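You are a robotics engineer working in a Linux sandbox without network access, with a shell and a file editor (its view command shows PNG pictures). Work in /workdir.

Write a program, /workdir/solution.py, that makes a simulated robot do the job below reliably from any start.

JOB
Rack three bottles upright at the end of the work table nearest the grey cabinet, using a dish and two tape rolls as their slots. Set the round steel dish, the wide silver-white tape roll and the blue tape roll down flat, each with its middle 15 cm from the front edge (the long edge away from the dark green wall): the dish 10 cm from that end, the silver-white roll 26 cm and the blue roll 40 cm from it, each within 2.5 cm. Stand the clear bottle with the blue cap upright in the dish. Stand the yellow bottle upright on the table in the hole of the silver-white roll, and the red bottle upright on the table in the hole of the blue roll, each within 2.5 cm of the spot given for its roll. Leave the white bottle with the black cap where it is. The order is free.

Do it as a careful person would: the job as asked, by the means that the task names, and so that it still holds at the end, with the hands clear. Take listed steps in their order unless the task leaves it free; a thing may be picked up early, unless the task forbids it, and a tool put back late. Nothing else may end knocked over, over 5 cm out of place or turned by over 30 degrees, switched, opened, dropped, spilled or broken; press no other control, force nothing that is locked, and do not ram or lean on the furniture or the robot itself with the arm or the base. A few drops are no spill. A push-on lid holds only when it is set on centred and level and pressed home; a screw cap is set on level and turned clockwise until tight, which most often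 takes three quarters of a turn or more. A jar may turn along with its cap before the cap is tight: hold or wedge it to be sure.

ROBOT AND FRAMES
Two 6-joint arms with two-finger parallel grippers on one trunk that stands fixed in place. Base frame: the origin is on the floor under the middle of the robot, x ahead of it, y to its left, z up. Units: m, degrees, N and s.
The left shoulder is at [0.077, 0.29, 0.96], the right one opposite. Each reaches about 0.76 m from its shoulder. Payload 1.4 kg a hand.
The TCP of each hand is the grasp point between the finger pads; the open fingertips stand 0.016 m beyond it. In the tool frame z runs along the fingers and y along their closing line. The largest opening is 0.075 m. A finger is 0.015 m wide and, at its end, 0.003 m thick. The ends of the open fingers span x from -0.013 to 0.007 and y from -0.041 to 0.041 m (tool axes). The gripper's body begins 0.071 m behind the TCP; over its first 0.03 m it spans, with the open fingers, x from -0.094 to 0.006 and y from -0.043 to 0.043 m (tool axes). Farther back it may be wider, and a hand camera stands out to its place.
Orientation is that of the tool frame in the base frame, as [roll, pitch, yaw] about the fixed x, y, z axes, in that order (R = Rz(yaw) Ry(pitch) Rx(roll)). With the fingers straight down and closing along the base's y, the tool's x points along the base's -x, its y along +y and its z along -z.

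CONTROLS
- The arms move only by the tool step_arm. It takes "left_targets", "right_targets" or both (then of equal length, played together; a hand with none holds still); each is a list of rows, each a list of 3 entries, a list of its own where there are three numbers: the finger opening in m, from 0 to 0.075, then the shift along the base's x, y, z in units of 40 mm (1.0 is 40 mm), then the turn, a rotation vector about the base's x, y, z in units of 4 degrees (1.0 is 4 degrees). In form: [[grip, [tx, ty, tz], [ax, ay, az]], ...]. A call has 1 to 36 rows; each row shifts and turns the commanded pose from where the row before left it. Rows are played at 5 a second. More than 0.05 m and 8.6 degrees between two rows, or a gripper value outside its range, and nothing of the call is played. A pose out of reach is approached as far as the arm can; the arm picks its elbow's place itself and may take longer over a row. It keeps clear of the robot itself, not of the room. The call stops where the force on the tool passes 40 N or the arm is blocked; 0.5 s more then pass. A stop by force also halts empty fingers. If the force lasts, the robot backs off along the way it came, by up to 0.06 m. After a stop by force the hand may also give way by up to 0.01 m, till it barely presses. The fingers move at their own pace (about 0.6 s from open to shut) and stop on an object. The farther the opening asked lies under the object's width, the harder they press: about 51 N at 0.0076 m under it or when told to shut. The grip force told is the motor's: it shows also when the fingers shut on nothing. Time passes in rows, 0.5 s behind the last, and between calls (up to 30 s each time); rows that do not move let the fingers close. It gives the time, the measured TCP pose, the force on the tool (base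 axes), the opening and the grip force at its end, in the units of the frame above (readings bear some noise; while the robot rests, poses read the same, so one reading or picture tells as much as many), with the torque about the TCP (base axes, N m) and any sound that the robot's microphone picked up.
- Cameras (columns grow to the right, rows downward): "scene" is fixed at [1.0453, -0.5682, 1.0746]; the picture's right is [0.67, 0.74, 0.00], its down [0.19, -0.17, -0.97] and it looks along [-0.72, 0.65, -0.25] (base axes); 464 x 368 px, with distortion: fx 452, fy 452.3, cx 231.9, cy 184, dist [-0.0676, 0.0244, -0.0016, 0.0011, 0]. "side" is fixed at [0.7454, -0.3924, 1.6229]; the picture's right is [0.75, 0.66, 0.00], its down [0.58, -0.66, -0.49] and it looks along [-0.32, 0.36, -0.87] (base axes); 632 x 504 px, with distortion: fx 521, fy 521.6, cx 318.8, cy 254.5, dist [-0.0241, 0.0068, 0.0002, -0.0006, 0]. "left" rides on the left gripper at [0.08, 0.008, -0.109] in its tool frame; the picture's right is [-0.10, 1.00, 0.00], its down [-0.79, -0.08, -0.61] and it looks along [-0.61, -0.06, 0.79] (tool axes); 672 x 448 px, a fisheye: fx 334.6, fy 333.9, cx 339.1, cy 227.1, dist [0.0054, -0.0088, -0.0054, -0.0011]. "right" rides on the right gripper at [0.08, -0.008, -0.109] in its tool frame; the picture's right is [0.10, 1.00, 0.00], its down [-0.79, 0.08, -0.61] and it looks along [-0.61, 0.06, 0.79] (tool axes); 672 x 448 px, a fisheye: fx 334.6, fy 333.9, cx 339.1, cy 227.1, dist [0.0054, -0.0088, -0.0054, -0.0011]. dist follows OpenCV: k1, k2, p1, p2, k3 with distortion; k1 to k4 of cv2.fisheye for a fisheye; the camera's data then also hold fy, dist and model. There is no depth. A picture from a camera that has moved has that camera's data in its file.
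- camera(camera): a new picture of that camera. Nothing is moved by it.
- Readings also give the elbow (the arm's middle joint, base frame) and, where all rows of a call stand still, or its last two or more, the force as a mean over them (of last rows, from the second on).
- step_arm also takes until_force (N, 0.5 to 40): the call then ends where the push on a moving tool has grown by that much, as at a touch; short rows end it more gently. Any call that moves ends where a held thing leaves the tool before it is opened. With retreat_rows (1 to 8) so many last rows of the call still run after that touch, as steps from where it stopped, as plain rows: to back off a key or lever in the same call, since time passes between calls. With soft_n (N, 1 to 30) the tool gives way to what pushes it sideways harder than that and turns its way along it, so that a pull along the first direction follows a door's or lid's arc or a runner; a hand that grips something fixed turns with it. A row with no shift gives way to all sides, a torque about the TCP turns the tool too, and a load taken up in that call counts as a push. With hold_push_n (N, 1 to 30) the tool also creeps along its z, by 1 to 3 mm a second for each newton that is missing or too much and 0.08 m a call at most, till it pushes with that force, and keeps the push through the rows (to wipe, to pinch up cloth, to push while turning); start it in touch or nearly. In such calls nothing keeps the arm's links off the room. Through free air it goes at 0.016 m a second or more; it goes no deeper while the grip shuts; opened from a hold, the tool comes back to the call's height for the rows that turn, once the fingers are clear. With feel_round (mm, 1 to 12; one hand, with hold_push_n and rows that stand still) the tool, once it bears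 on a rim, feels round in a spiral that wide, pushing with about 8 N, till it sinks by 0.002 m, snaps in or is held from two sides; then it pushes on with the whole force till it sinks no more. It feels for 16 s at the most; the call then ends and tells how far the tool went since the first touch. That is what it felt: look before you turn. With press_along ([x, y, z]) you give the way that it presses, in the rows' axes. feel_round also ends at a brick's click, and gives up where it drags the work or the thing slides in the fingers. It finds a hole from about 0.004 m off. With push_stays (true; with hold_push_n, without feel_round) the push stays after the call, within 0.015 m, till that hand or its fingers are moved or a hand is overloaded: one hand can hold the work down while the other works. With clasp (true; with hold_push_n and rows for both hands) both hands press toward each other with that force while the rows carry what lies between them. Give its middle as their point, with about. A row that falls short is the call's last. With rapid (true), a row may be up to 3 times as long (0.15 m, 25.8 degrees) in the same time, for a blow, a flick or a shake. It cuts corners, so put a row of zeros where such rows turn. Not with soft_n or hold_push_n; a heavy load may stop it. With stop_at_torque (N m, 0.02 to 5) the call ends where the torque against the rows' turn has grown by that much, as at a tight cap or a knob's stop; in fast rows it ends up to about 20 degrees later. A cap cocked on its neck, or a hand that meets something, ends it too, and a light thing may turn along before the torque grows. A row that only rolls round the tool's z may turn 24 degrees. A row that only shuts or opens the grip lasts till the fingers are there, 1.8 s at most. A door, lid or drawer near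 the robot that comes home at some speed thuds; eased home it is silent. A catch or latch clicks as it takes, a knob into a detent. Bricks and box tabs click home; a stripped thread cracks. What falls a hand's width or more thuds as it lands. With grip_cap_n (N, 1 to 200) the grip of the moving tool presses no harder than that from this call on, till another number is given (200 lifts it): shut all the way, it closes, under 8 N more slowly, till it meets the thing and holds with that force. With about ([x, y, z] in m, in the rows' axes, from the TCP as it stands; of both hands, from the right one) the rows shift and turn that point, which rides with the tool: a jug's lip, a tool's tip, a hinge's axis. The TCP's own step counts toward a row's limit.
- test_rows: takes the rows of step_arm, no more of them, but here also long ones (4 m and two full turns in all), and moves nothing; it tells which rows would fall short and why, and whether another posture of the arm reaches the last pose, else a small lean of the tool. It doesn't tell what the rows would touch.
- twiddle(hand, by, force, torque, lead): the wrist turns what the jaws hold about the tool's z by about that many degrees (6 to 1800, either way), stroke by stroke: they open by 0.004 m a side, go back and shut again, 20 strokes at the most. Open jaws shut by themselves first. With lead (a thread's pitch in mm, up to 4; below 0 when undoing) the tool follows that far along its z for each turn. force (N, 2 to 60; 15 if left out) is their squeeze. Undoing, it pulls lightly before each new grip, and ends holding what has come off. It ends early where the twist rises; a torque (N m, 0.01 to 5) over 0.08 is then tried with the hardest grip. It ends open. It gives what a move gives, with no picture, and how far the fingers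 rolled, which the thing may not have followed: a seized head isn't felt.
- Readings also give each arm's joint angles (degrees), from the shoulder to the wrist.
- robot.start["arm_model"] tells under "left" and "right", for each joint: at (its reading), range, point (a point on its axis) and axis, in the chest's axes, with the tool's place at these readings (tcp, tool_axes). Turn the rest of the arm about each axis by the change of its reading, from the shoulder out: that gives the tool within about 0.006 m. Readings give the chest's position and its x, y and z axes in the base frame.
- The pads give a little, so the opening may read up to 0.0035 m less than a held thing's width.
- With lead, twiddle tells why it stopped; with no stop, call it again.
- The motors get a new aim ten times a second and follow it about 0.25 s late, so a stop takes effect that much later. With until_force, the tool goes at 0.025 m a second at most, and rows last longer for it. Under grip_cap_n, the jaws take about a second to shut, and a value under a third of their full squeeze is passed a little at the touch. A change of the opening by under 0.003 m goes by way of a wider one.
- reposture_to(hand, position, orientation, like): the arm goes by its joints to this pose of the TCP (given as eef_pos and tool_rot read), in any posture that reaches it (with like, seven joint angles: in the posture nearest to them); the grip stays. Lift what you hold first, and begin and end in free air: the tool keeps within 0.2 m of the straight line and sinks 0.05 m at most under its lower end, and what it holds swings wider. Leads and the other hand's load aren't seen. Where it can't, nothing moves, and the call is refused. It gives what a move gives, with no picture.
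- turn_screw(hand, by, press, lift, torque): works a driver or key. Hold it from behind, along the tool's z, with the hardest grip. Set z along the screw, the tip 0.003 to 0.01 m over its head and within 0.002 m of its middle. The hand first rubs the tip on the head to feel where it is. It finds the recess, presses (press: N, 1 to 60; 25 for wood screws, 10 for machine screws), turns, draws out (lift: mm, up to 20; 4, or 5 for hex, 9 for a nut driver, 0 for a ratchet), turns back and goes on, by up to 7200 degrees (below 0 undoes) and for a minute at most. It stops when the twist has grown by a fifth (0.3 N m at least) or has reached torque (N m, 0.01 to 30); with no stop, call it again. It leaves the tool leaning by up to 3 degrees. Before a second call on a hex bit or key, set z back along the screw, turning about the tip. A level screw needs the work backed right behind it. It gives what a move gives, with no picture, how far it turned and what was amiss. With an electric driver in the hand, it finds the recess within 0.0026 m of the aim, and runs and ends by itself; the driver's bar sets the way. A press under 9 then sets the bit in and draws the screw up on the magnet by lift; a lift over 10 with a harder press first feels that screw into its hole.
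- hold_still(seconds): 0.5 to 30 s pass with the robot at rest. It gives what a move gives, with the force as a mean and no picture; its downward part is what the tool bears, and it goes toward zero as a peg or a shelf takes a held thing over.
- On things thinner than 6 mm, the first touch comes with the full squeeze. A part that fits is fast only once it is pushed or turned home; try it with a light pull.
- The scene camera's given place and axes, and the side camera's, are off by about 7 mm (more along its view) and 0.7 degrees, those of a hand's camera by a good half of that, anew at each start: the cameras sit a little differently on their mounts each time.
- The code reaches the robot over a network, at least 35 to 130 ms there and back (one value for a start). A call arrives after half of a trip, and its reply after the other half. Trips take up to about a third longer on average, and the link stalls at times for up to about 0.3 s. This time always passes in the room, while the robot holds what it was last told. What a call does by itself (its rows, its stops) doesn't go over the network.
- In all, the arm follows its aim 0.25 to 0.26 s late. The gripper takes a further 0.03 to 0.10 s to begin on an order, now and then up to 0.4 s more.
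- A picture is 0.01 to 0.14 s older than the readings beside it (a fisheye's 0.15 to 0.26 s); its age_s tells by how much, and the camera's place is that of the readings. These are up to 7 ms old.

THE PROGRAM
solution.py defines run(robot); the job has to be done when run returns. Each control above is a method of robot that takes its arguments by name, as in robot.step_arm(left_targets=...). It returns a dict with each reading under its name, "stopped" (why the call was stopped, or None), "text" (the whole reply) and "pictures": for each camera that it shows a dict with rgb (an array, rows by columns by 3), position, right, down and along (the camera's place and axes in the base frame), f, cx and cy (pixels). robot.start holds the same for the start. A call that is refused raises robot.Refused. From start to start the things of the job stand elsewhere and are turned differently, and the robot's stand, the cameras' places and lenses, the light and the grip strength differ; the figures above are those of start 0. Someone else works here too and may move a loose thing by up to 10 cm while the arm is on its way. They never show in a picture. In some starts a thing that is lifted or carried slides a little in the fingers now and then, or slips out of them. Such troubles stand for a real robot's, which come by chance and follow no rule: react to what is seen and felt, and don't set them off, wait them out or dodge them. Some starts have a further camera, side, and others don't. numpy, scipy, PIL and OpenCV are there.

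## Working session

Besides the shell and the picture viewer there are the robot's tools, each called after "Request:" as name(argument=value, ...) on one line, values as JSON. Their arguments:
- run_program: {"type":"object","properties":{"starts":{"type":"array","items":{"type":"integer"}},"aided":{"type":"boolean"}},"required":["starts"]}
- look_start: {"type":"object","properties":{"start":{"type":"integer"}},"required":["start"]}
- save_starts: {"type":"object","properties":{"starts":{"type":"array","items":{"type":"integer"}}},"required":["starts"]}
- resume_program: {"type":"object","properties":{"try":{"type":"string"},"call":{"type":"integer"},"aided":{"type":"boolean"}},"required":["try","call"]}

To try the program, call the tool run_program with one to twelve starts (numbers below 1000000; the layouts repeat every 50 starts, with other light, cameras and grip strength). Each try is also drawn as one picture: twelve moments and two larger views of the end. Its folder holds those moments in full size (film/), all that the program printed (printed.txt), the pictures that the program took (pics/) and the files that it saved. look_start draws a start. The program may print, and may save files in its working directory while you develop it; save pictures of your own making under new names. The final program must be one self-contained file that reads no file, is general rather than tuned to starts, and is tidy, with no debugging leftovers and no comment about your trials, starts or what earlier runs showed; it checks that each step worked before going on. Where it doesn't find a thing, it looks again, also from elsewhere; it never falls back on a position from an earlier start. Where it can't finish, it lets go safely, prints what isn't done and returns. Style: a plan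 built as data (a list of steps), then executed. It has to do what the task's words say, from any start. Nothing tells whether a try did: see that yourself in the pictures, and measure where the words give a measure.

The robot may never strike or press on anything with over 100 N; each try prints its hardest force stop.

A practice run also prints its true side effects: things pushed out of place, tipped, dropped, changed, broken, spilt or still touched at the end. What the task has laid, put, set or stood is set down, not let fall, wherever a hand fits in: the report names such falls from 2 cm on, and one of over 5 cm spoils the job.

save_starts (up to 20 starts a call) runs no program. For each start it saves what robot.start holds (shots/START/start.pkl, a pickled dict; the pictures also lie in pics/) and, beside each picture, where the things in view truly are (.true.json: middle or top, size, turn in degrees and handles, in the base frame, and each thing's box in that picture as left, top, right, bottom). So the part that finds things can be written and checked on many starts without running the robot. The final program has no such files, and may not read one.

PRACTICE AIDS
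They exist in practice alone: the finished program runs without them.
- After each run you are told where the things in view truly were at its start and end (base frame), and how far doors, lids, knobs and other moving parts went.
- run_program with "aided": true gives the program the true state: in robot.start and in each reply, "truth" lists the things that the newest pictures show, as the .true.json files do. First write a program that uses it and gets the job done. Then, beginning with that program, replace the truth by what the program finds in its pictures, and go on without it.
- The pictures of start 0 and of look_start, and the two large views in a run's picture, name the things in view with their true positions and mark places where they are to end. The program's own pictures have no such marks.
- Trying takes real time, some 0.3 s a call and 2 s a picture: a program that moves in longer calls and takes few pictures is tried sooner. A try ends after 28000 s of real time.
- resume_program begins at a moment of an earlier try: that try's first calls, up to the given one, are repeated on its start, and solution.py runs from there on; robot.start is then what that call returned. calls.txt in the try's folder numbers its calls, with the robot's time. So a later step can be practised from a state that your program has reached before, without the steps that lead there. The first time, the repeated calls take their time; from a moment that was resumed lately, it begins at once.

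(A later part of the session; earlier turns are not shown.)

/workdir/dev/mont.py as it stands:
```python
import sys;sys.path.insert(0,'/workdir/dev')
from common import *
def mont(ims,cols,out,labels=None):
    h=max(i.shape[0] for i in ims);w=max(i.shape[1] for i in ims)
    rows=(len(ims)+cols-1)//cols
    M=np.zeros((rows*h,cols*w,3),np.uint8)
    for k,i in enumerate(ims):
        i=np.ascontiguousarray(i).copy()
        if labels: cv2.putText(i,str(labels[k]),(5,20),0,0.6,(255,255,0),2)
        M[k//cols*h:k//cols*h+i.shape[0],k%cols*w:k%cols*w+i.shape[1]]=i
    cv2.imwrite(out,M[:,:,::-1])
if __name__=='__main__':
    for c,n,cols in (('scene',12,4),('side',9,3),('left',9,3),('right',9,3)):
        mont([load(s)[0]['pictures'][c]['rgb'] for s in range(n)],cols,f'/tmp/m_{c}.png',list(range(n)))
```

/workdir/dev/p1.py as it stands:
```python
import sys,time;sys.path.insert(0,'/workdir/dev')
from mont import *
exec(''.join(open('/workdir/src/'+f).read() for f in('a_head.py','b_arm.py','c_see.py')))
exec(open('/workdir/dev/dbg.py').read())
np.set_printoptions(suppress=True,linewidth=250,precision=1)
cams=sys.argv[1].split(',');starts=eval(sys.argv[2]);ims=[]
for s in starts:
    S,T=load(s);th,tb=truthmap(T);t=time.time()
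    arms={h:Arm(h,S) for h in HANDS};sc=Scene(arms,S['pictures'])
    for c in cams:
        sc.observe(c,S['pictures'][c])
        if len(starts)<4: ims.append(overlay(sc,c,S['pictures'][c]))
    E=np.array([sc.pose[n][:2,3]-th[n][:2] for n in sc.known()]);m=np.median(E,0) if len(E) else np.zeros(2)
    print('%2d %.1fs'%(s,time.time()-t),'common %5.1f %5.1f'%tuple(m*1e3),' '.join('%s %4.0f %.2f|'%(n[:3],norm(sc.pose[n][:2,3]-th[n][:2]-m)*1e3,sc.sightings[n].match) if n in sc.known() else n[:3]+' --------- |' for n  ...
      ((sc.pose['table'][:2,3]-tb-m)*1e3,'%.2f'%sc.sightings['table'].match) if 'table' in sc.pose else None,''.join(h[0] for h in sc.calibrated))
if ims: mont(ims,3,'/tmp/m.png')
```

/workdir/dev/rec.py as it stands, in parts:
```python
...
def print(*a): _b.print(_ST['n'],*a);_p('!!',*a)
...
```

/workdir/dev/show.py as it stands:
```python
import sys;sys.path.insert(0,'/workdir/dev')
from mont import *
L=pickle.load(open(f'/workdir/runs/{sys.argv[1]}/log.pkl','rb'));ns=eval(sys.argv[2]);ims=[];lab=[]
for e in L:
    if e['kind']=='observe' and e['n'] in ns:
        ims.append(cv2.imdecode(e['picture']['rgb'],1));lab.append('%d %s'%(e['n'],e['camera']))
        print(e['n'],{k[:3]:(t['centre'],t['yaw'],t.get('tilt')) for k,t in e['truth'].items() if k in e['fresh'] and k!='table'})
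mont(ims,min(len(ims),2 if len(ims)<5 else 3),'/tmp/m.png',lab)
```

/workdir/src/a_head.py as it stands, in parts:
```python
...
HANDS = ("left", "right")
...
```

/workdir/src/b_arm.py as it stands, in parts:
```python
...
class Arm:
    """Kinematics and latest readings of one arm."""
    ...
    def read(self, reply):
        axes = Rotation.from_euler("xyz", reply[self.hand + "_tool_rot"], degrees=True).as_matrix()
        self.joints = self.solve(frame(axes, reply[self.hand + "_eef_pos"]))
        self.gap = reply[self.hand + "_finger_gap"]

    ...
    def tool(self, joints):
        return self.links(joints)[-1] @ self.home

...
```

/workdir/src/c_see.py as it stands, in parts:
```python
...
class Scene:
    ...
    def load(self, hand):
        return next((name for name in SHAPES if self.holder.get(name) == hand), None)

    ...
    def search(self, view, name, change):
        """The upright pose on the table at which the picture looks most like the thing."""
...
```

```bash
cd /workdir && python3 - <<'E'
import glob,re,numpy as np,collections
np.set_printoptions(suppress=True,precision=1,linewidth=200)
R=collections.defaultdict(list)
for f in sorted(glob.glob('runs/005*/trace.txt')):
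    prev=None;name=None
    for l in open(f):
        if l.startswith('STEP'): name=l.split()[1]
        m=re.search(r'd=\[(.*?)\] p=\[(.*?)\] g=(.*?)/(.*?) gf=(\S+) F=\[(.*?)\]',l)
        if not m: continue
        c=dict(p=np.array(m[2].split(),float),g=float(m[4]),F=np.array(m[6].split(),float))
        if prev and prev['g']>0 and c['g']==0: F0=prev['F'];F1=c['F']
        if prev and prev['g']==0 and c['g']>0: R[name].append((F0[2],F1[2],prev['F'][0],prev['F'][2],c['F'][2],*(c['p']-prev['p'])))
        prev=c
for n,v in R.items():
    v=np.array(v);print(n,'F0',v[:,0].mean().round(1),v[:,0].std().round(1));print(v[np.argsort(v[:,3])][:,2:].T)
E
python3 - <<'E'
import pickle
L=pickle.load(open('/workdir/runs/007_start2/ident.pkl','rb'))
E
grep -n "mean" /workdir/runs/003_start1/printed.txt | head -3
```

```text
dish F0 1.5 0.6
[[   0.1   -2.8    2.    -3.1   -4.    -1.1   -2.1   -0.7    0.2   -0.1   -0.3   -1.5    9.3]
 [   0.5    0.6    0.9    1.3    1.5    1.5    1.9    2.4    2.4    2.5    2.6    3.     3.4]
 [   0.    -0.4    0.6    0.6    0.2    0.     0.3    0.4    0.8    1.5    1.4    1.4    2.6]
 [   5.     8.5    5.4    3.8   -0.5    7.4    9.6    6.     5.5    5.7    9.2   11.  -231.8]
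 [  -0.5    1.2   -0.2    1.5    0.     0.2    1.7   -0.7   -1.2    0.1    1.4    1.9  215.8]
 [   2.     2.7    1.6    0.8   -0.3    2.2    6.5    1.1    1.9    1.7    2.6    7.7   43.6]]
clear F0 1.7 0.3
[[ 3.5  7.   7.6  9.1  5.   6.5  7.9  7.2  5.8  6.9  6.1]
 [-1.4 -0.2 -0.1  0.5  0.7  0.9  1.2  1.3  1.8  2.8  3. ]
 [-0.5  0.1  0.1 -1.1  0.1 -1.2  0.9 -0.   0.2  1.2  0.8]
 [ 3.  -0.2  0.9  1.4 -0.4  0.1  0.   1.  -0.5  1.5  4.7]
 [ 0.7 -0.5 -0.1 -0.4 -0.8  0.4  0.4  0.5  0.4  0.2  0.8]
 [ 1.  -0.7  3.4  1.4 -0.1  0.1  3.1  1.2 -0.2  0.  -0.1]]
silver F0 1.8 1.0
[[ 4.5 -2.  -1.9 -7.6  0.  -0.8  0.1 -0.3 -2.2 -3.6 -0.5  0.   2.5]
 [-1.7 -0.7 -0.1  0.2  0.3  0.4  1.5  1.7  2.8  2.9  3.6  3.6  5. ]
 [-1.1 -0.6 -0.4  0.1 -0.2  0.   1.2  0.7  1.6  0.2  2.1  2.   3. ]
 [ 1.3  2.6  4.2  4.   4.7  3.8  2.8  3.6  2.1 -0.1  5.8  4.6 -1.1]
 [-0.1  3.5  4.5  3.1  4.7  4.4 -0.4 -0.4 -0.6  0.8 -2.2 -0.9 -0.5]
 [ 1.9 -3.4  3.1  0.9  3.2  3.5 -0.1 -0.1  1.1  0.3  3.4  1.3 -3.9]]
yellow F0 1.5 0.4
[[ -0.8  -5.2  -1.8  -4.4   5.8  -7.1  -6.8  -6.6  -2.5   4.1  -0.3  -1.2]
 [  1.9   2.8   3.2   3.5   3.8   4.    7.    8.    9.5   9.5  10.   11.2]
 [  0.8  -0.2   2.2   2.   -0.1   1.5   0.1   2.2   2.9   0.8   2.8   3.8]
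 [  1.1  -0.1   2.    3.5   0.1   2.   -1.2   5.   -3.4   0.6   4.5  -0.5]
 [ -0.6  -0.9  -0.6  -0.4  -0.7  -0.2  -0.5  -1.2   0.8   0.7  -0.8   1.1]
 [  0.    0.7  -0.1  -0.3   0.6  -7.4   1.9 -17.4 -17.1   1.4 -16.1 -17.6]]
blue F0 1.7 0.4
[[-4.6 -5.5 -4.8 -7.6 -5.2 -5.2 -3.5 -2.8 -1.5  6.6  1.1 -4.1  3.1]
 [ 0.9  1.6  1.7  1.8  2.5  2.6  2.8  3.   3.   3.5  3.5  4.8  5.1]
 [ 0.5 -0.   1.4  1.1  1.6  1.6  0.4  0.2  1.3  1.2  1.8  0.2  1.8]
 [ 0.6  0.8 -0.4  0.5  1.7  1.6  0.2  0.4  1.  -1.2  2.6  0.1  0.2]
 [ 0.9 -1.2 -0.3  0.5  1.4  1.1 -0.3 -0.5  1.6 -0.4  1.7 -0.5  0.8]
 [-0.1  0.2 -1.8 -0.2  0.  -1.2  0.4  0.5 -1.8 -2.8 -1.1  0.8 -6. ]]
red F0 1.2 0.5
[[ -6.1   4.7  -0.4  -5.4  -3.6  -5.    1.2  -4.7   2.   -6.    5.8  -0.2]
 [ -0.1   0.3   0.6   0.7   1.3   1.5   1.7   4.3   5.9   6.4   6.5   6.7]
 [  0.2   0.1   0.5   1.2   1.3   0.6   0.9   1.4   1.7   2.4   2.1   3.1]
 [  1.8  -0.4   0.5   2.2   0.6   0.1   0.   -1.8   0.8  -3.    1.4   1.3]
 [ -1.3  -0.5   0.5  -0.9  -0.4   0.2   0.1   1.2  -0.9  -3.2   1.6  -1. ]
 [  1.   -0.2   0.1   0.5  -0.3   0.    0.   -8.4  -5.2 -18.1  -9.2  -7.8]]
6:left_mean force: [-5.16, 0.1, -2.65]
15:right_mean force: [0.34, -0.03, 0.15]
24:['stopped', 'text', 'clock', 'left_eef_pos', 'left_tool_rot', 'left_ft_force', 'left_mean force', 'left_wrist_torque', 'left_finger_gap', 'left_gripper_force', 'left_joint angles', 'left_elbow', 'right_eef_pos', 'right_tool_rot', 'right_ft_force', 'right_mean force', 'right_wrist_torque', 'right_finger_gap', 'right_gripper_force', 'right_joint angles', 'right_elbow', "left joints allow a turn about the tool's z of", 'chest position', 'chest axes', 'truth', 'pictures']
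```

```bash
cd /workdir && grep -l "Planning again" runs/00[45]*/trace.txt; for f in runs/005_start12/trace.txt; do grep -B7 -A6 "Planning again" $f | cut -c1-260; done; python3 - <<'E'
import pickle,glob,numpy as np
exec(open('src/a_head.py').read()+open('src/b_arm.py').read())
for f in sorted(glob.glob('runs/00[45]*/log.pkl')):
    L=pickle.load(open(f,'rb'));A={h:Arm(h,L[0]['start']) for h in HANDS};out=[];held=None
    for k,e in enumerate(L):
        if e['kind']=='take':
            held,h=e['args'];b=[x for x in L[:k] if x['kind']=='observe'][-1]
            z0=A[h].tool(e['arms'][h][0])[2,3]-b['truth'][held]['centre'][2];out.append('| '+held[:3])
        if e['kind']=='release': held=None
        if e['kind']=='observe' and held:
            out.append('%d/%d'%((A[h].tool(e['arms'][h][0])[2,3]-e['truth'][held]['centre'][2]-z0)*1e3,e['truth'][held]['tilt']))
    print(f[5:16],' '.join(out))
E
```

```text
runs/005_start12/trace.txt
runs/005_start14/trace.txt
runs/005_start7/trace.txt
runs/005_start9/trace.txt
   11 LOOK left 0.2s blu 0.9/0.86 e=-1,0,0 | whi 0.3/0.79 e=0,1,0 | sil 0.5/1.00 e=-1,1,0 | dis 0.9/0.59 e=-1,-1,0 | tab 0.00
   12 t= 24.0 l n= 5 d=[-1.  -0.1 -6.1] p=[521.    3.1 806.7] g=36.0/36.0 gf=0 F=[ 2.1 -0.3  1.9] 
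   13 t= 25.6 l n= 4 d=[0. 0. 0.] p=[520.3   4.9 804.6] g=2.6/0.0 gf=58 F=[-1.1  0.9  1.4] 
   14 t= 27.5 l n= 7 d=[-0.2  0.1 30. ] p=[512.3  10.4 808.9] g=2.6/0.0 gf=58 F=[-1.7  0.9 -4.2] 
   15 t= 29.7 l n= 7 d=[ 7.8 -5.4 25.7] p=[517.7   8.4 830.7] g=2.2/0.0 gf=58 F=[ 1.9 -0.3 -4.1] 
   16 LOOK left 0.3s blu 0.7/0.87 e=-1,0,0 | whi 0.3/0.79 e=0,1,0 | sil 0.5/1.00 e=-1,1,0 | dis* 0.8/0.80 e=-2,3,2 tilt 2/2 | tab 0.00
   17 t= 32.6 l n=32 d=[-88.7 365.3  10.7] p=[551.3  51.  905.4] g=0.0/0.0 gf=44 F=[-6.1  2.4 -0.6] STOP stopped in row 9 (left hand): the held thing left the tool; the commanded pose is now the measured one[stopped in row 9 (left hand): the held thing left th
!! Planning again: the left arm stopped: stopped in row 9 (left hand): the held thing left the tool; the commanded pose is now the measured one
   18 t= 36.0 l n=14 d=[-1.1  0.5 90.6] p=[551.1  47.9 993.2] g=0.0/0.0 gf=44 F=[ 9.3 -3.   3.4] 
   19 t= 39.8 l n=16 d=[-233.   218.4   39.2] p=[ 319.3  263.7 1036.8] g=74.6/75.0 gf=0 F=[ 3.8 -1.8  2.6] 
   20 LOOK scene 0.8s blu 1.0/0.90 e=-1,0,0 | yel 0.9/0.58 e=0,1,0 | red 1.0/0.63 e=-1,1,0 | cle 1.0/0.74 e=-1,2,0 | whi 1.0/0.83 e=1,0,0 | sil 0.9/0.96 e=-1,1,0 | dis 1.0/0.85 e=-1,2,0 | tab 0.97
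   21 LOOK side 0.3s blu 1.0/0.91 e=-1,1,0 | yel 0.9/0.89 e=0,1,0 | red 0.9/0.79 e=0,1,0 | cle 1.0/0.94 e=-1,1,0 | whi 1.0/0.89 e=0,1,0 | sil 1.0/0.99 e=-1,1,0 | dis 1.0/0.93 e=-1,1,0 | tab 0.96
   22 LOOK left 0.4s blu 0.9/0.79 e=-1,1,0 | yel 1.0/0.84 e=-1,1,0 | red 0.8/0.73 e=0,1,0 | cle 0.9/0.96 e=-1,1,0 | whi 0.5/0.88 e=0,0,0 | sil 0.7/0.99 e=-1,1,0 | dis 1.0/0.74 e=0,1,0 | tab 0.88
STEP dish left (0.15, 0.1) p9 y0 o36
--
  113 LOOK right 0.2s blu 0.9/0.98 e=0,2,0 | whi 0.4/0.82 e=0,2,0 | tab 0.48
  114 t=224.4 r n= 8 d=[ -1.5  -0.8 -40.8] p=[ 522.2 -305.1  787.3] g=51.5/52.0 gf=0 F=[-5.5 -0.6  1.7] 
  115 LOOK right 0.2s blu 0.8/0.96 e=0,2,0 | whi 0.3/0.96 e=0,2,0 | tab 0.62
  116 t=226.3 r n= 5 d=[ 0.5  0.1 -4.7] p=[ 521.8 -305.   783.6] g=51.5/52.0 gf=0 F=[-4.1  0.   1.3] 
  117 t=227.9 r n= 4 d=[0. 0. 0.] p=[ 523.3 -305.5  783.8] g=18.6/0.0 gf=58 F=[-0.1 -0.4  1.2] 
  118 t=229.8 r n= 7 d=[-0.1 -0.  30. ] p=[ 517.3 -305.6  796.8] g=17.4/0.0 gf=58 F=[ 1.7 -0.6 -2.8] 
  119 LOOK right 0.4s blu* 0.7/0.99 e=0,2,2 tilt 0/0 | whi 0.4/0.93 e=1,1,0 | tab 0.69
!! Planning again: the blue roll does not sit well in the fingers
  120 LOOK right 0.2s blu* 0.7/0.99 e=1,2,2 tilt 0/0 | whi 0.4/0.86 e=1,1,0 | tab 0.62
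  121 t=232.8 r n= 6 d=[-0.6  0.  27. ] p=[ 516.1 -305.4  822.9] g=17.4/0.0 gf=58 F=[ 0.8 -0.2 -3.7] 
  122 LOOK right 0.2s blu* 0.7/0.97 e=0,2,1 tilt 1/1 | whi 0.4/0.83 e=0,1,0 | tab 0.75
  123 t=235.1 r n= 6 d=[  0.7  -0.4 -17.7] p=[ 519.6 -306.3  813.1] g=17.4/0.0 gf=58 F=[ 3.5 -0.4 -0.6] 
  124 LOOK right 0.6s blu* 0.7/0.97 e=0,2,1 tilt 1/1 | whi 0.3/0.72 e=0,1,0 | tab 0.62
  125 t=237.9 r n= 7 d=[ -2.6   0.5 -24.6] p=[ 517.9 -306.4  795.3] g=17.4/0.0 gf=58 F=[-3.7  0.   0.6] 
004_start0/ | dis 3/2 1/4 3/1 | blu 1/1 2/1 0/1 | cle 0/1 1/1 1/1 | red 0/1 0/1 -2/0 | sil 1/1 0/1 0/0 | sil 0/1 5/6 7/0 | yel 0/1 -1/1 -1/0
004_start1/ | dis 0/2 -4/5 -2/2 | blu 0/0 1/2 2/0 | cle 0/1 1/0 0/0 | red 0/1 -2/1 -2/1 | sil 0/1 4/1 5/0 | yel 0/0 -1/2 -1/1
004_start2/ | dis 0/3 1/2 0/1 | blu 1/1 16/2 16/1 | cle 0/2 0/1 0/1 | cle 16/0
004_start3/ | dis 2/2 -3/4 -2/3 | cle 0/1 0/0 0/1 | blu 0/1 11/6 6/2 | red 0/1 -2/1 -3/1 | sil 0/1 8/5 5/8 | yel 0/0 -1/2 -2/1
005_start10 | dis 0/3 -1/2 -1/1 | cle 1/1 0/1 0/1 | sil 0/4 4/1 3/1 | yel 0/2 -1/1 -1/2 | blu 1/0 2/2 1/0 | red 0/1 -2/1 -2/1
005_start11 | sil 0/2 -5/10 -6/1 | yel 0/2 0/2 -1/1 | dis 3/2 -3/3 0/1 | cle 0/3 0/1 0/2 | blu 0/0 0/1 1/0 | red 0/1 -1/1 -1/1
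005_start12 | dis 10/2 | dis 1/2 -3/3 -1/0 | cle 0/2 1/1 1/1 | sil 0/3 5/0 4/0 | yel 1/3 -1/1 -1/1 | blu 10/0 11/0 10/1 10/1 | blu 1/0 1/2 1/1 | red 0/2 -1/1 -1/0
005_start13 | dis 3/2 -4/4 -2/2 | cle 1/2 0/0 0/1 | sil 1/3 5/1 5/1 | yel 0/1 -2/2 -2/0 | blu 1/0 2/2 1/0 | red 0/2 1/0 1/2
005_start14 | sil 3/3 8/2 -6/4 | yel 1/2 0/0 -1/1 | dis 2/1 -7/5 -3/2 | blu 0/0 3/1 3/1 | red 0/2 0/0 -1/1
005_start2/ | dis 2/2 -1/3 -3/1 | blu 1/0 3/1 3/1 | cle 0/3 0/2 0/1 | red 0/2 -2/1 -3/0 | sil 0/3 -7/1 -7/0 | yel 14/0 12/1 11/1
005_start4/ | sil 1/3 3/1 3/0 | yel 0/2 0/2 -1/1 | dis 1/2 -3/3 -2/2 | blu 0/1 0/2 0/0 | cle 0/2 1/1 1/1 | red 1/2 0/6 2/1
005_start5/ | dis 3/3 -3/3 -1/0 | blu 0/2 0/2 0/1 | cle 0/1 1/2 0/2 | red 1/2 2/2 2/1 | sil 0/3 5/0 5/0 | yel 0/2 0/1 0/1
005_start6/ | sil 1/3 -4/1 -5/0 | yel 1/2 -1/1 -1/1 | dis 2/1 -1/2 1/1 | blu 0/1 5/1 4/0 | cle 0/3 0/0 0/1 | red 0/0 -1/1 -1/0
005_start7/ | dis 4/2 -1/3 -1/1 | cle 0/3 0/1 0/1 | sil 1/3 2/0 3/1 | sil 0/2 0/1 0/1 | yel 1/2 0/0 0/1 | blu 0/0 5/1 7/2 | red 1/1 -2/0 -2/1
005_start8/ | dis 2/1 -6/4 -3/2 | cle 0/2 1/2 0/1 | sil 1/2 -4/2 -3/0 | yel 1/2 0/1 0/1 | blu 0/2 2/1 2/0 | red 1/2 -1/1 -1/2
005_start9/ | dis 3/1 -6/4 -3/1 | cle 0/3 0/1 0/0 | sil 3/3 -7/3 -7/0 | yel 0/2 0/1 -1/2 | blu 0/2 1/2 1/1 | red 1/2 -1/0 0/1
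```

```bash
cd /workdir && awk '/^STEP yellow/{f=1;print;next} /^STEP/{f=0} f' runs/005_start2/trace.txt | sed -E 's/ (blu|cle|red|whi|sil|dis) [^|]*\|//g' | cut -c1-170; grep -B4 -A6 "Planning again" runs/005_start9/trace.txt | cut -c1-250
```

```text
STEP yellow bottle left (0.15, 0.26) p10 y15 o75
  111 t=212.2 l n=20 d=[ -89.3 -141.   144.4] p=[ 367.3   48.9 1009.2] g=74.9/75.0 gf=0 F=[-3.6  3.9 -2.3] 
  112 LOOK left 0.3s yel 0.9/0.90 e=-1,3,0 | tab 0.71
  113 t=214.7 l n= 7 d=[ 21.3   6.2 -77.6] p=[388.1  50.7 935.6] g=74.9/75.0 gf=0 F=[-0.8 -0.8  2.1] 
  114 LOOK left 0.3s yel 0.9/0.85 e=0,3,0 | tab 0.58
  115 t=216.7 l n= 5 d=[1.1 5.7 0.1] p=[390.4  56.  933.7] g=74.9/75.0 gf=0 F=[-1.4  0.1  1. ] 
  116 t=220.9 l n=11 d=[ -0.5   0.4 -78.6] p=[390.1  57.8 856.6] g=74.9/75.0 gf=0 F=[ 0.2 -0.6  2.2] 
  117 LOOK left 0.2s yel 1.0/0.78 e=0,3,0 | tab 0.97
  118 t=222.8 l n= 5 d=[-0.8 -2.2 -7.6] p=[389.7  56.8 849.4] g=74.9/75.0 gf=0 F=[0.2 0.2 1.8] 
  119 t=224.4 l n= 4 d=[0. 0. 0.] p=[390.1  56.8 849.3] g=43.2/0.0 gf=50 F=[-0.1  0.2  1.9] 
  120 t=226.8 l n= 7 d=[-0.1  0.1 30.1] p=[386.2  59.3 866.5] g=42.2/0.0 gf=51 F=[-1.   0.8 -2.9] 
  121 LOOK left 0.4s yel* 0.8/0.67 e=-2,2,6 tilt 1/0 | tab 0.88
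  122 t=231.5 l n=17 d=[ 91.6 160.3  68.5] p=[476.2 217.6 938.6] g=42.2/0.0 gf=51 F=[-7.7  0.8 -3.8] 
  123 LOOK left 0.5s yel* 0.8/0.81 e=0,3,0 tilt 1/1 | tab 1.00
  124 t=235.8 l n=10 d=[  0.7   4.2 -64.6] p=[478.9 219.1 878.9] g=42.2/0.0 gf=50 F=[ 1.4 -0.6  0.5] 
  125 LOOK left 0.3s yel* 0.8/0.84 e=0,2,-1 tilt 1/1 | tab 1.00
  126 t=238.1 l n= 6 d=[ -2.1   3.  -21.8] p=[477.8 220.6 861. ] g=42.2/0.0 gf=51 F=[ 5.8 -1.9  3.8] 
  127 t=240.1 l n= 4 d=[0. 0. 0.] p=[477.9 219.9 861.6] g=74.9/75.0 gf=0 F=[-0.5 -0.4 -0.1] 
  128 LOOK left 0.3s yel 0.9/0.74 e=-2,3,0 | tab 1.00
  129 t=243.5 l n=12 d=[-0.1  0.  87.2] p=[475.1 222.8 935. ] g=74.9/75.0 gf=0 F=[ 0.6 -0.1 -1.7] 
  130 LOOK left 0.3s yel 0.9/0.83 e=-2,3,0 | tab 1.00
  131 t=246.3 l n= 9 d=[-0.1  0.  52.8] p=[477.4 222.5 996.4] g=74.9/75.0 gf=0 F=[ 0.7 -0.   0.6] 
  132 t=249.1 l n=11 d=[-171.8   49.9   34.1] p=[ 308.1  271.9 1028.3] g=74.9/75.0 gf=0 F=[ 4.3 -1.2  3. ] 
  133 LOOK scene 0.2s tab 0.97
  134 LOOK side 0.3s yel 0.9/0.83 e=-2,3,0 | tab 0.90
  135 LOOK left 0.4s yel 0.8/0.78 e=-2,3,0 | tab 0.88
!! All three bottles are racked.
   56 t=109.0 r n=21 d=[  -1.3   -0.  -195.9] p=[ 400.  -236.4  815. ] g=55.0/55.0 gf=0 F=[-1.5 -0.4  7.4] 
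   57 t=111.5 r n= 7 d=[-26.6  -6.3 -22.9] p=[ 404.7 -235.3  813.3] g=55.0/55.0 gf=0 F=[-1.5 -0.1 10.6] 
   58 t=114.1 r n= 8 d=[-31.3  -7.4 -21.2] p=[ 411.1 -232.9  810.8] g=55.0/55.0 gf=0 F=[-0.  -0.2 15.4] 
   59 LOOK right 2.0s yel 0.4/0.72 e=-2,-2,0 | red 1.0/0.82 e=4,-1,0 | cle 0.4/0.09 e=-1,1,0 | whi 0.8/0.70 e=8,-2,0 | sil 0.8/0.92 e=5,-1,0 | dis 0.4/0.10 e=0,1,0 | tab 0.51
!! Planning again: the silver roll is not seen where it was expected
   60 t=120.4 r n=18 d=[  2.6   0.4 164.9] p=[ 321.5 -254.5  911.5] g=55.0/55.0 gf=0 F=[ 0.2 -0.3 -2.9] 
   61 t=123.7 r n=14 d=[92.7 21.6 63.4] p=[ 412.8 -234.5  977.9] g=55.0/55.0 gf=0 F=[-1.9 -0.6 -1. ] 
   62 t=127.5 r n=16 d=[-182.1 -268.3   48.1] p=[ 233.3 -500.3 1027.2] g=55.0/55.0 gf=0 F=[-2.3  3.8 -3.9] 
   63 t=130.8 l n=13 d=[  68.4 -247.3    3.4] p=[ 308.2  265.8 1032.3] g=74.5/75.0 gf=0 F=[-2.9  1.5 -2.5] 
   64 LOOK scene 1.2s blu 1.0/0.87 e=-1,0,1 | yel 1.0/0.68 e=0,-2,0 | red 1.0/0.72 e=2,-2,0 | cle 0.8/0.64 e=0,1,0 | whi 1.0/0.60 e=3,-4,0 | sil 0.8/0.99 e=-1,0,0 | dis 0.9/0.66 e=1,1,0 | tab 0.95
   65 LOOK side 0.3s blu 1.0/0.92 e=-1,0,1 | yel 0.9/0.85 e=-1,0,0 | red 0.9/0.82 e=0,0,0 | cle 0.9/0.92 e=0,0,0 | whi 0.9/0.84 e=0,-2,0 | sil 1.0/0.99 e=-1,-1,0 | dis 0.9/1.00 e=0,1,0 | tab 0.97
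```

```bash
cd /workdir && grep -n "" runs/005_start9/trace.txt | sed -n '1,4p;54,64p' | cut -c1-330; python3 dev/show.py 005_start9 "[53,55,59]"
```

```text
1:    0 LOOK scene 2.9s blu 1.0/0.85 | yel 1.0/0.68 | red 1.0/0.70 | cle 0.8/0.90 | whi 1.0/0.75 | sil 0.8/0.99 | dis 1.0/0.92 | tab 0.00
2:    0 LOOK side 0.3s blu 1.0/0.88 | yel 0.9/0.82 | red 0.9/0.79 | cle 0.8/0.96 | whi 0.9/0.88 | sil 1.0/0.99 | dis 1.0/0.89 | tab 0.00
3:    0 LOOK left 0.5s blu 0.8/0.70 e=0,-1,1 | yel 0.5/0.91 e=0,0,0 | red 1.0/0.76 e=0,0,0 | cle 1.0/0.98 e=-1,1,0 | whi 0.5/0.79 e=0,-1,0 | sil 1.0/0.99 e=0,0,0 | dis 0.5/0.72 e=0,-1,0 | tab 0.93
4:    0 LOOK right 0.5s yel 0.5/0.82 e=0,0,0 | red 1.0/0.61 e=0,0,0 | whi 0.6/0.87 e=-1,0,0 | sil 0.5/0.99 e=0,0,0 | dis 0.6/0.93 e=-1,-1,0 | tab 0.88
54:   48 t= 85.9 l n=10 d=[-0.3  0.  61.3] p=[ 485.5  330.4 1014.6] g=62.6/62.6 gf=0 F=[-6.3 -0.2 -3.7] 
55:   49 LOOK left 0.2s cle 0.6/0.90 e=-1,1,0 | dis 0.3/1.00 e=0,1,0 | tab 1.00
56:STEP silver roll right (0.15, 0.26) p40 y15 o55
57:   50 t= 89.9 l n=15 d=[-242.7  181.4   16.1] p=[ 244.4  513.7 1026.6] g=62.6/62.6 gf=0 F=[2.8 1.3 0.7] 
58:   51 t= 93.5 r n=15 d=[-30.  217.7 -30.7] p=[ 206.5 -282.6  999.4] g=55.0/55.0 gf=0 F=[-0.5 -2.3  2. ] 
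59:   52 LOOK right 0.3s blu 0.8/0.82 e=0,1,1 | yel 1.0/0.70 e=0,-1,0 | red 1.0/0.65 e=1,-1,0 | cle 0.8/0.73 e=-1,1,0 | whi 1.0/0.67 e=-1,2,0 | sil 1.0/0.98 e=3,1,0 | dis 0.9/0.74 e=0,1,0 | tab 0.66
60:   53 t= 94.8 r n=13 d=[ 167.    40.5 -161.6] p=[ 210.4 -281.6  996.4] g=55.0/55.0 gf=0 F=[-1.  -2.4  2. ] [right hand out of reach, approached as far as the arm can: row 1 (row 1: the arm would meet the robot's body; short by 0.003 m and 0.0 degrees)]
61:   54 LOOK right 0.8s blu 0.8/0.81 e=0,1,1 | yel 1.0/0.76 e=0,-2,0 | red 1.0/0.62 e=0,-1,0 | cle 0.8/0.67 e=-1,1,0 | whi 1.0/0.73 e=-1,2,0 | sil 1.0/0.99 e=3,1,0 | dis 0.9/0.73 e=0,1,0 | tab 0.66
62:   55 t=100.1 r n=19 d=[168.   40.1  -3. ] p=[ 374.7 -242.7  988. ] g=55.0/55.0 gf=0 F=[-3.9 -1.9 -2.9] 
63:   56 t=109.0 r n=21 d=[  -1.3   -0.  -195.9] p=[ 400.  -236.4  815. ] g=55.0/55.0 gf=0 F=[-1.5 -0.4  7.4] 
64:   57 t=111.5 r n= 7 d=[-26.6  -6.3 -22.9] p=[ 404.7 -235.3  813.3] g=55.0/55.0 gf=0 F=[-1.5 -0.1 10.6] 
59 {'dis': ([0.484, 0.329, 0.781], -58.0, 0), 'cle': ([0.486, 0.331, 0.858], 68.0, 0), 'sil': ([0.418, -0.253, 0.784], 172.0, 0), 'yel': ([0.382, 0.04, 0.824], -45.0, 0), 'blu': ([0.531, -0.26, 0.772], -90.0, 0), 'red': ([0.377, -0.092, 0.824], 168.0, 0), 'whi': ([0.45, -0.38, 0.824], -90.0, 0)}
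```

```bash
cd /workdir && for f in runs/005*/trace.txt; do echo $f $(grep LOOK $f | grep -o "sil\*\? [0-9./]* e=[-0-9,]*" | sed 's/.*e=//' | awk 'NR==1||NR==2||NR==5||NR==10||NR==20{printf "%s ",$0} END{print $0}'); done; export OMP_NUM_THREADS=1 OPENBLAS_NUM_THREADS=1; python3 dev/p1.py scene,side,left,right "[4,20,28]"
```

```text
runs/005_start10/trace.txt -1,1,0 -1,1,0 -1,1,0 -1,0,0 -3,1,0 -1,1,0
runs/005_start11/trace.txt -1,1,0 -1,1,0 -1,2,0 -1,2,-3 -1,0,0 -1,1,0
runs/005_start12/trace.txt -1,1,0 0,1,0 -1,0,0 -1,1,0 -1,1,0 -1,1,0
runs/005_start13/trace.txt 0,1,0 0,2,0 -1,3,0 0,1,0 -5,3,0 0,2,0
runs/005_start14/trace.txt 0,2,0 0,3,0 -1,3,0 -2,4,-4 -1,1,0 0,2,0
runs/005_start2/trace.txt -1,4,0 -1,4,0 -1,3,0 -1,2,0 0,3,0 -1,2,0
runs/005_start4/trace.txt -1,3,0 0,2,0 -1,2,0 1,2,7 -3,1,0 -1,0,0
runs/005_start5/trace.txt -1,3,0 -1,3,0 -1,3,0 1,1,0 0,2,0 -1,1,0
runs/005_start6/trace.txt -1,4,0 -1,3,0 -1,3,0 0,5,-2 -1,2,0 -1,2,0
runs/005_start7/trace.txt -1,2,0 0,2,0 -1,2,0 -1,2,0 -1,2,0 0,2,0
runs/005_start8/trace.txt 0,1,0 0,0,0 0,1,0 -1,1,0 1,1,0 -1,1,0
runs/005_start9/trace.txt 0,0,0 0,0,0 -1,0,0 0,0,0 -3,1,1 0,1,0
 4 5.3s common   0.2   1.1 blu    1 0.92| yel    2 0.84| red    0 0.81| cle    3 0.88| whi    3 0.73| sil    2 0.91| dis    1 0.88| (array([-5.2, -3. ]), '0.73') rl
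20 4.6s common  -3.6  -5.0 blu    0 0.00| yel    0 0.82| red    0 0.80| cle    0 0.00| whi    1 0.93| sil    1 0.98| dis    0 0.93| (array([ 1.4, -1. ]), '0.88') rl
28 6.8s common   0.4   1.1 blu    0 0.10| yel    0 0.33| red    0 0.31| cle    2 0.28| whi   12 0.55| sil    1 0.50| dis    0 0.20| (array([-2.2, -1.3]), '0.58') rl
```

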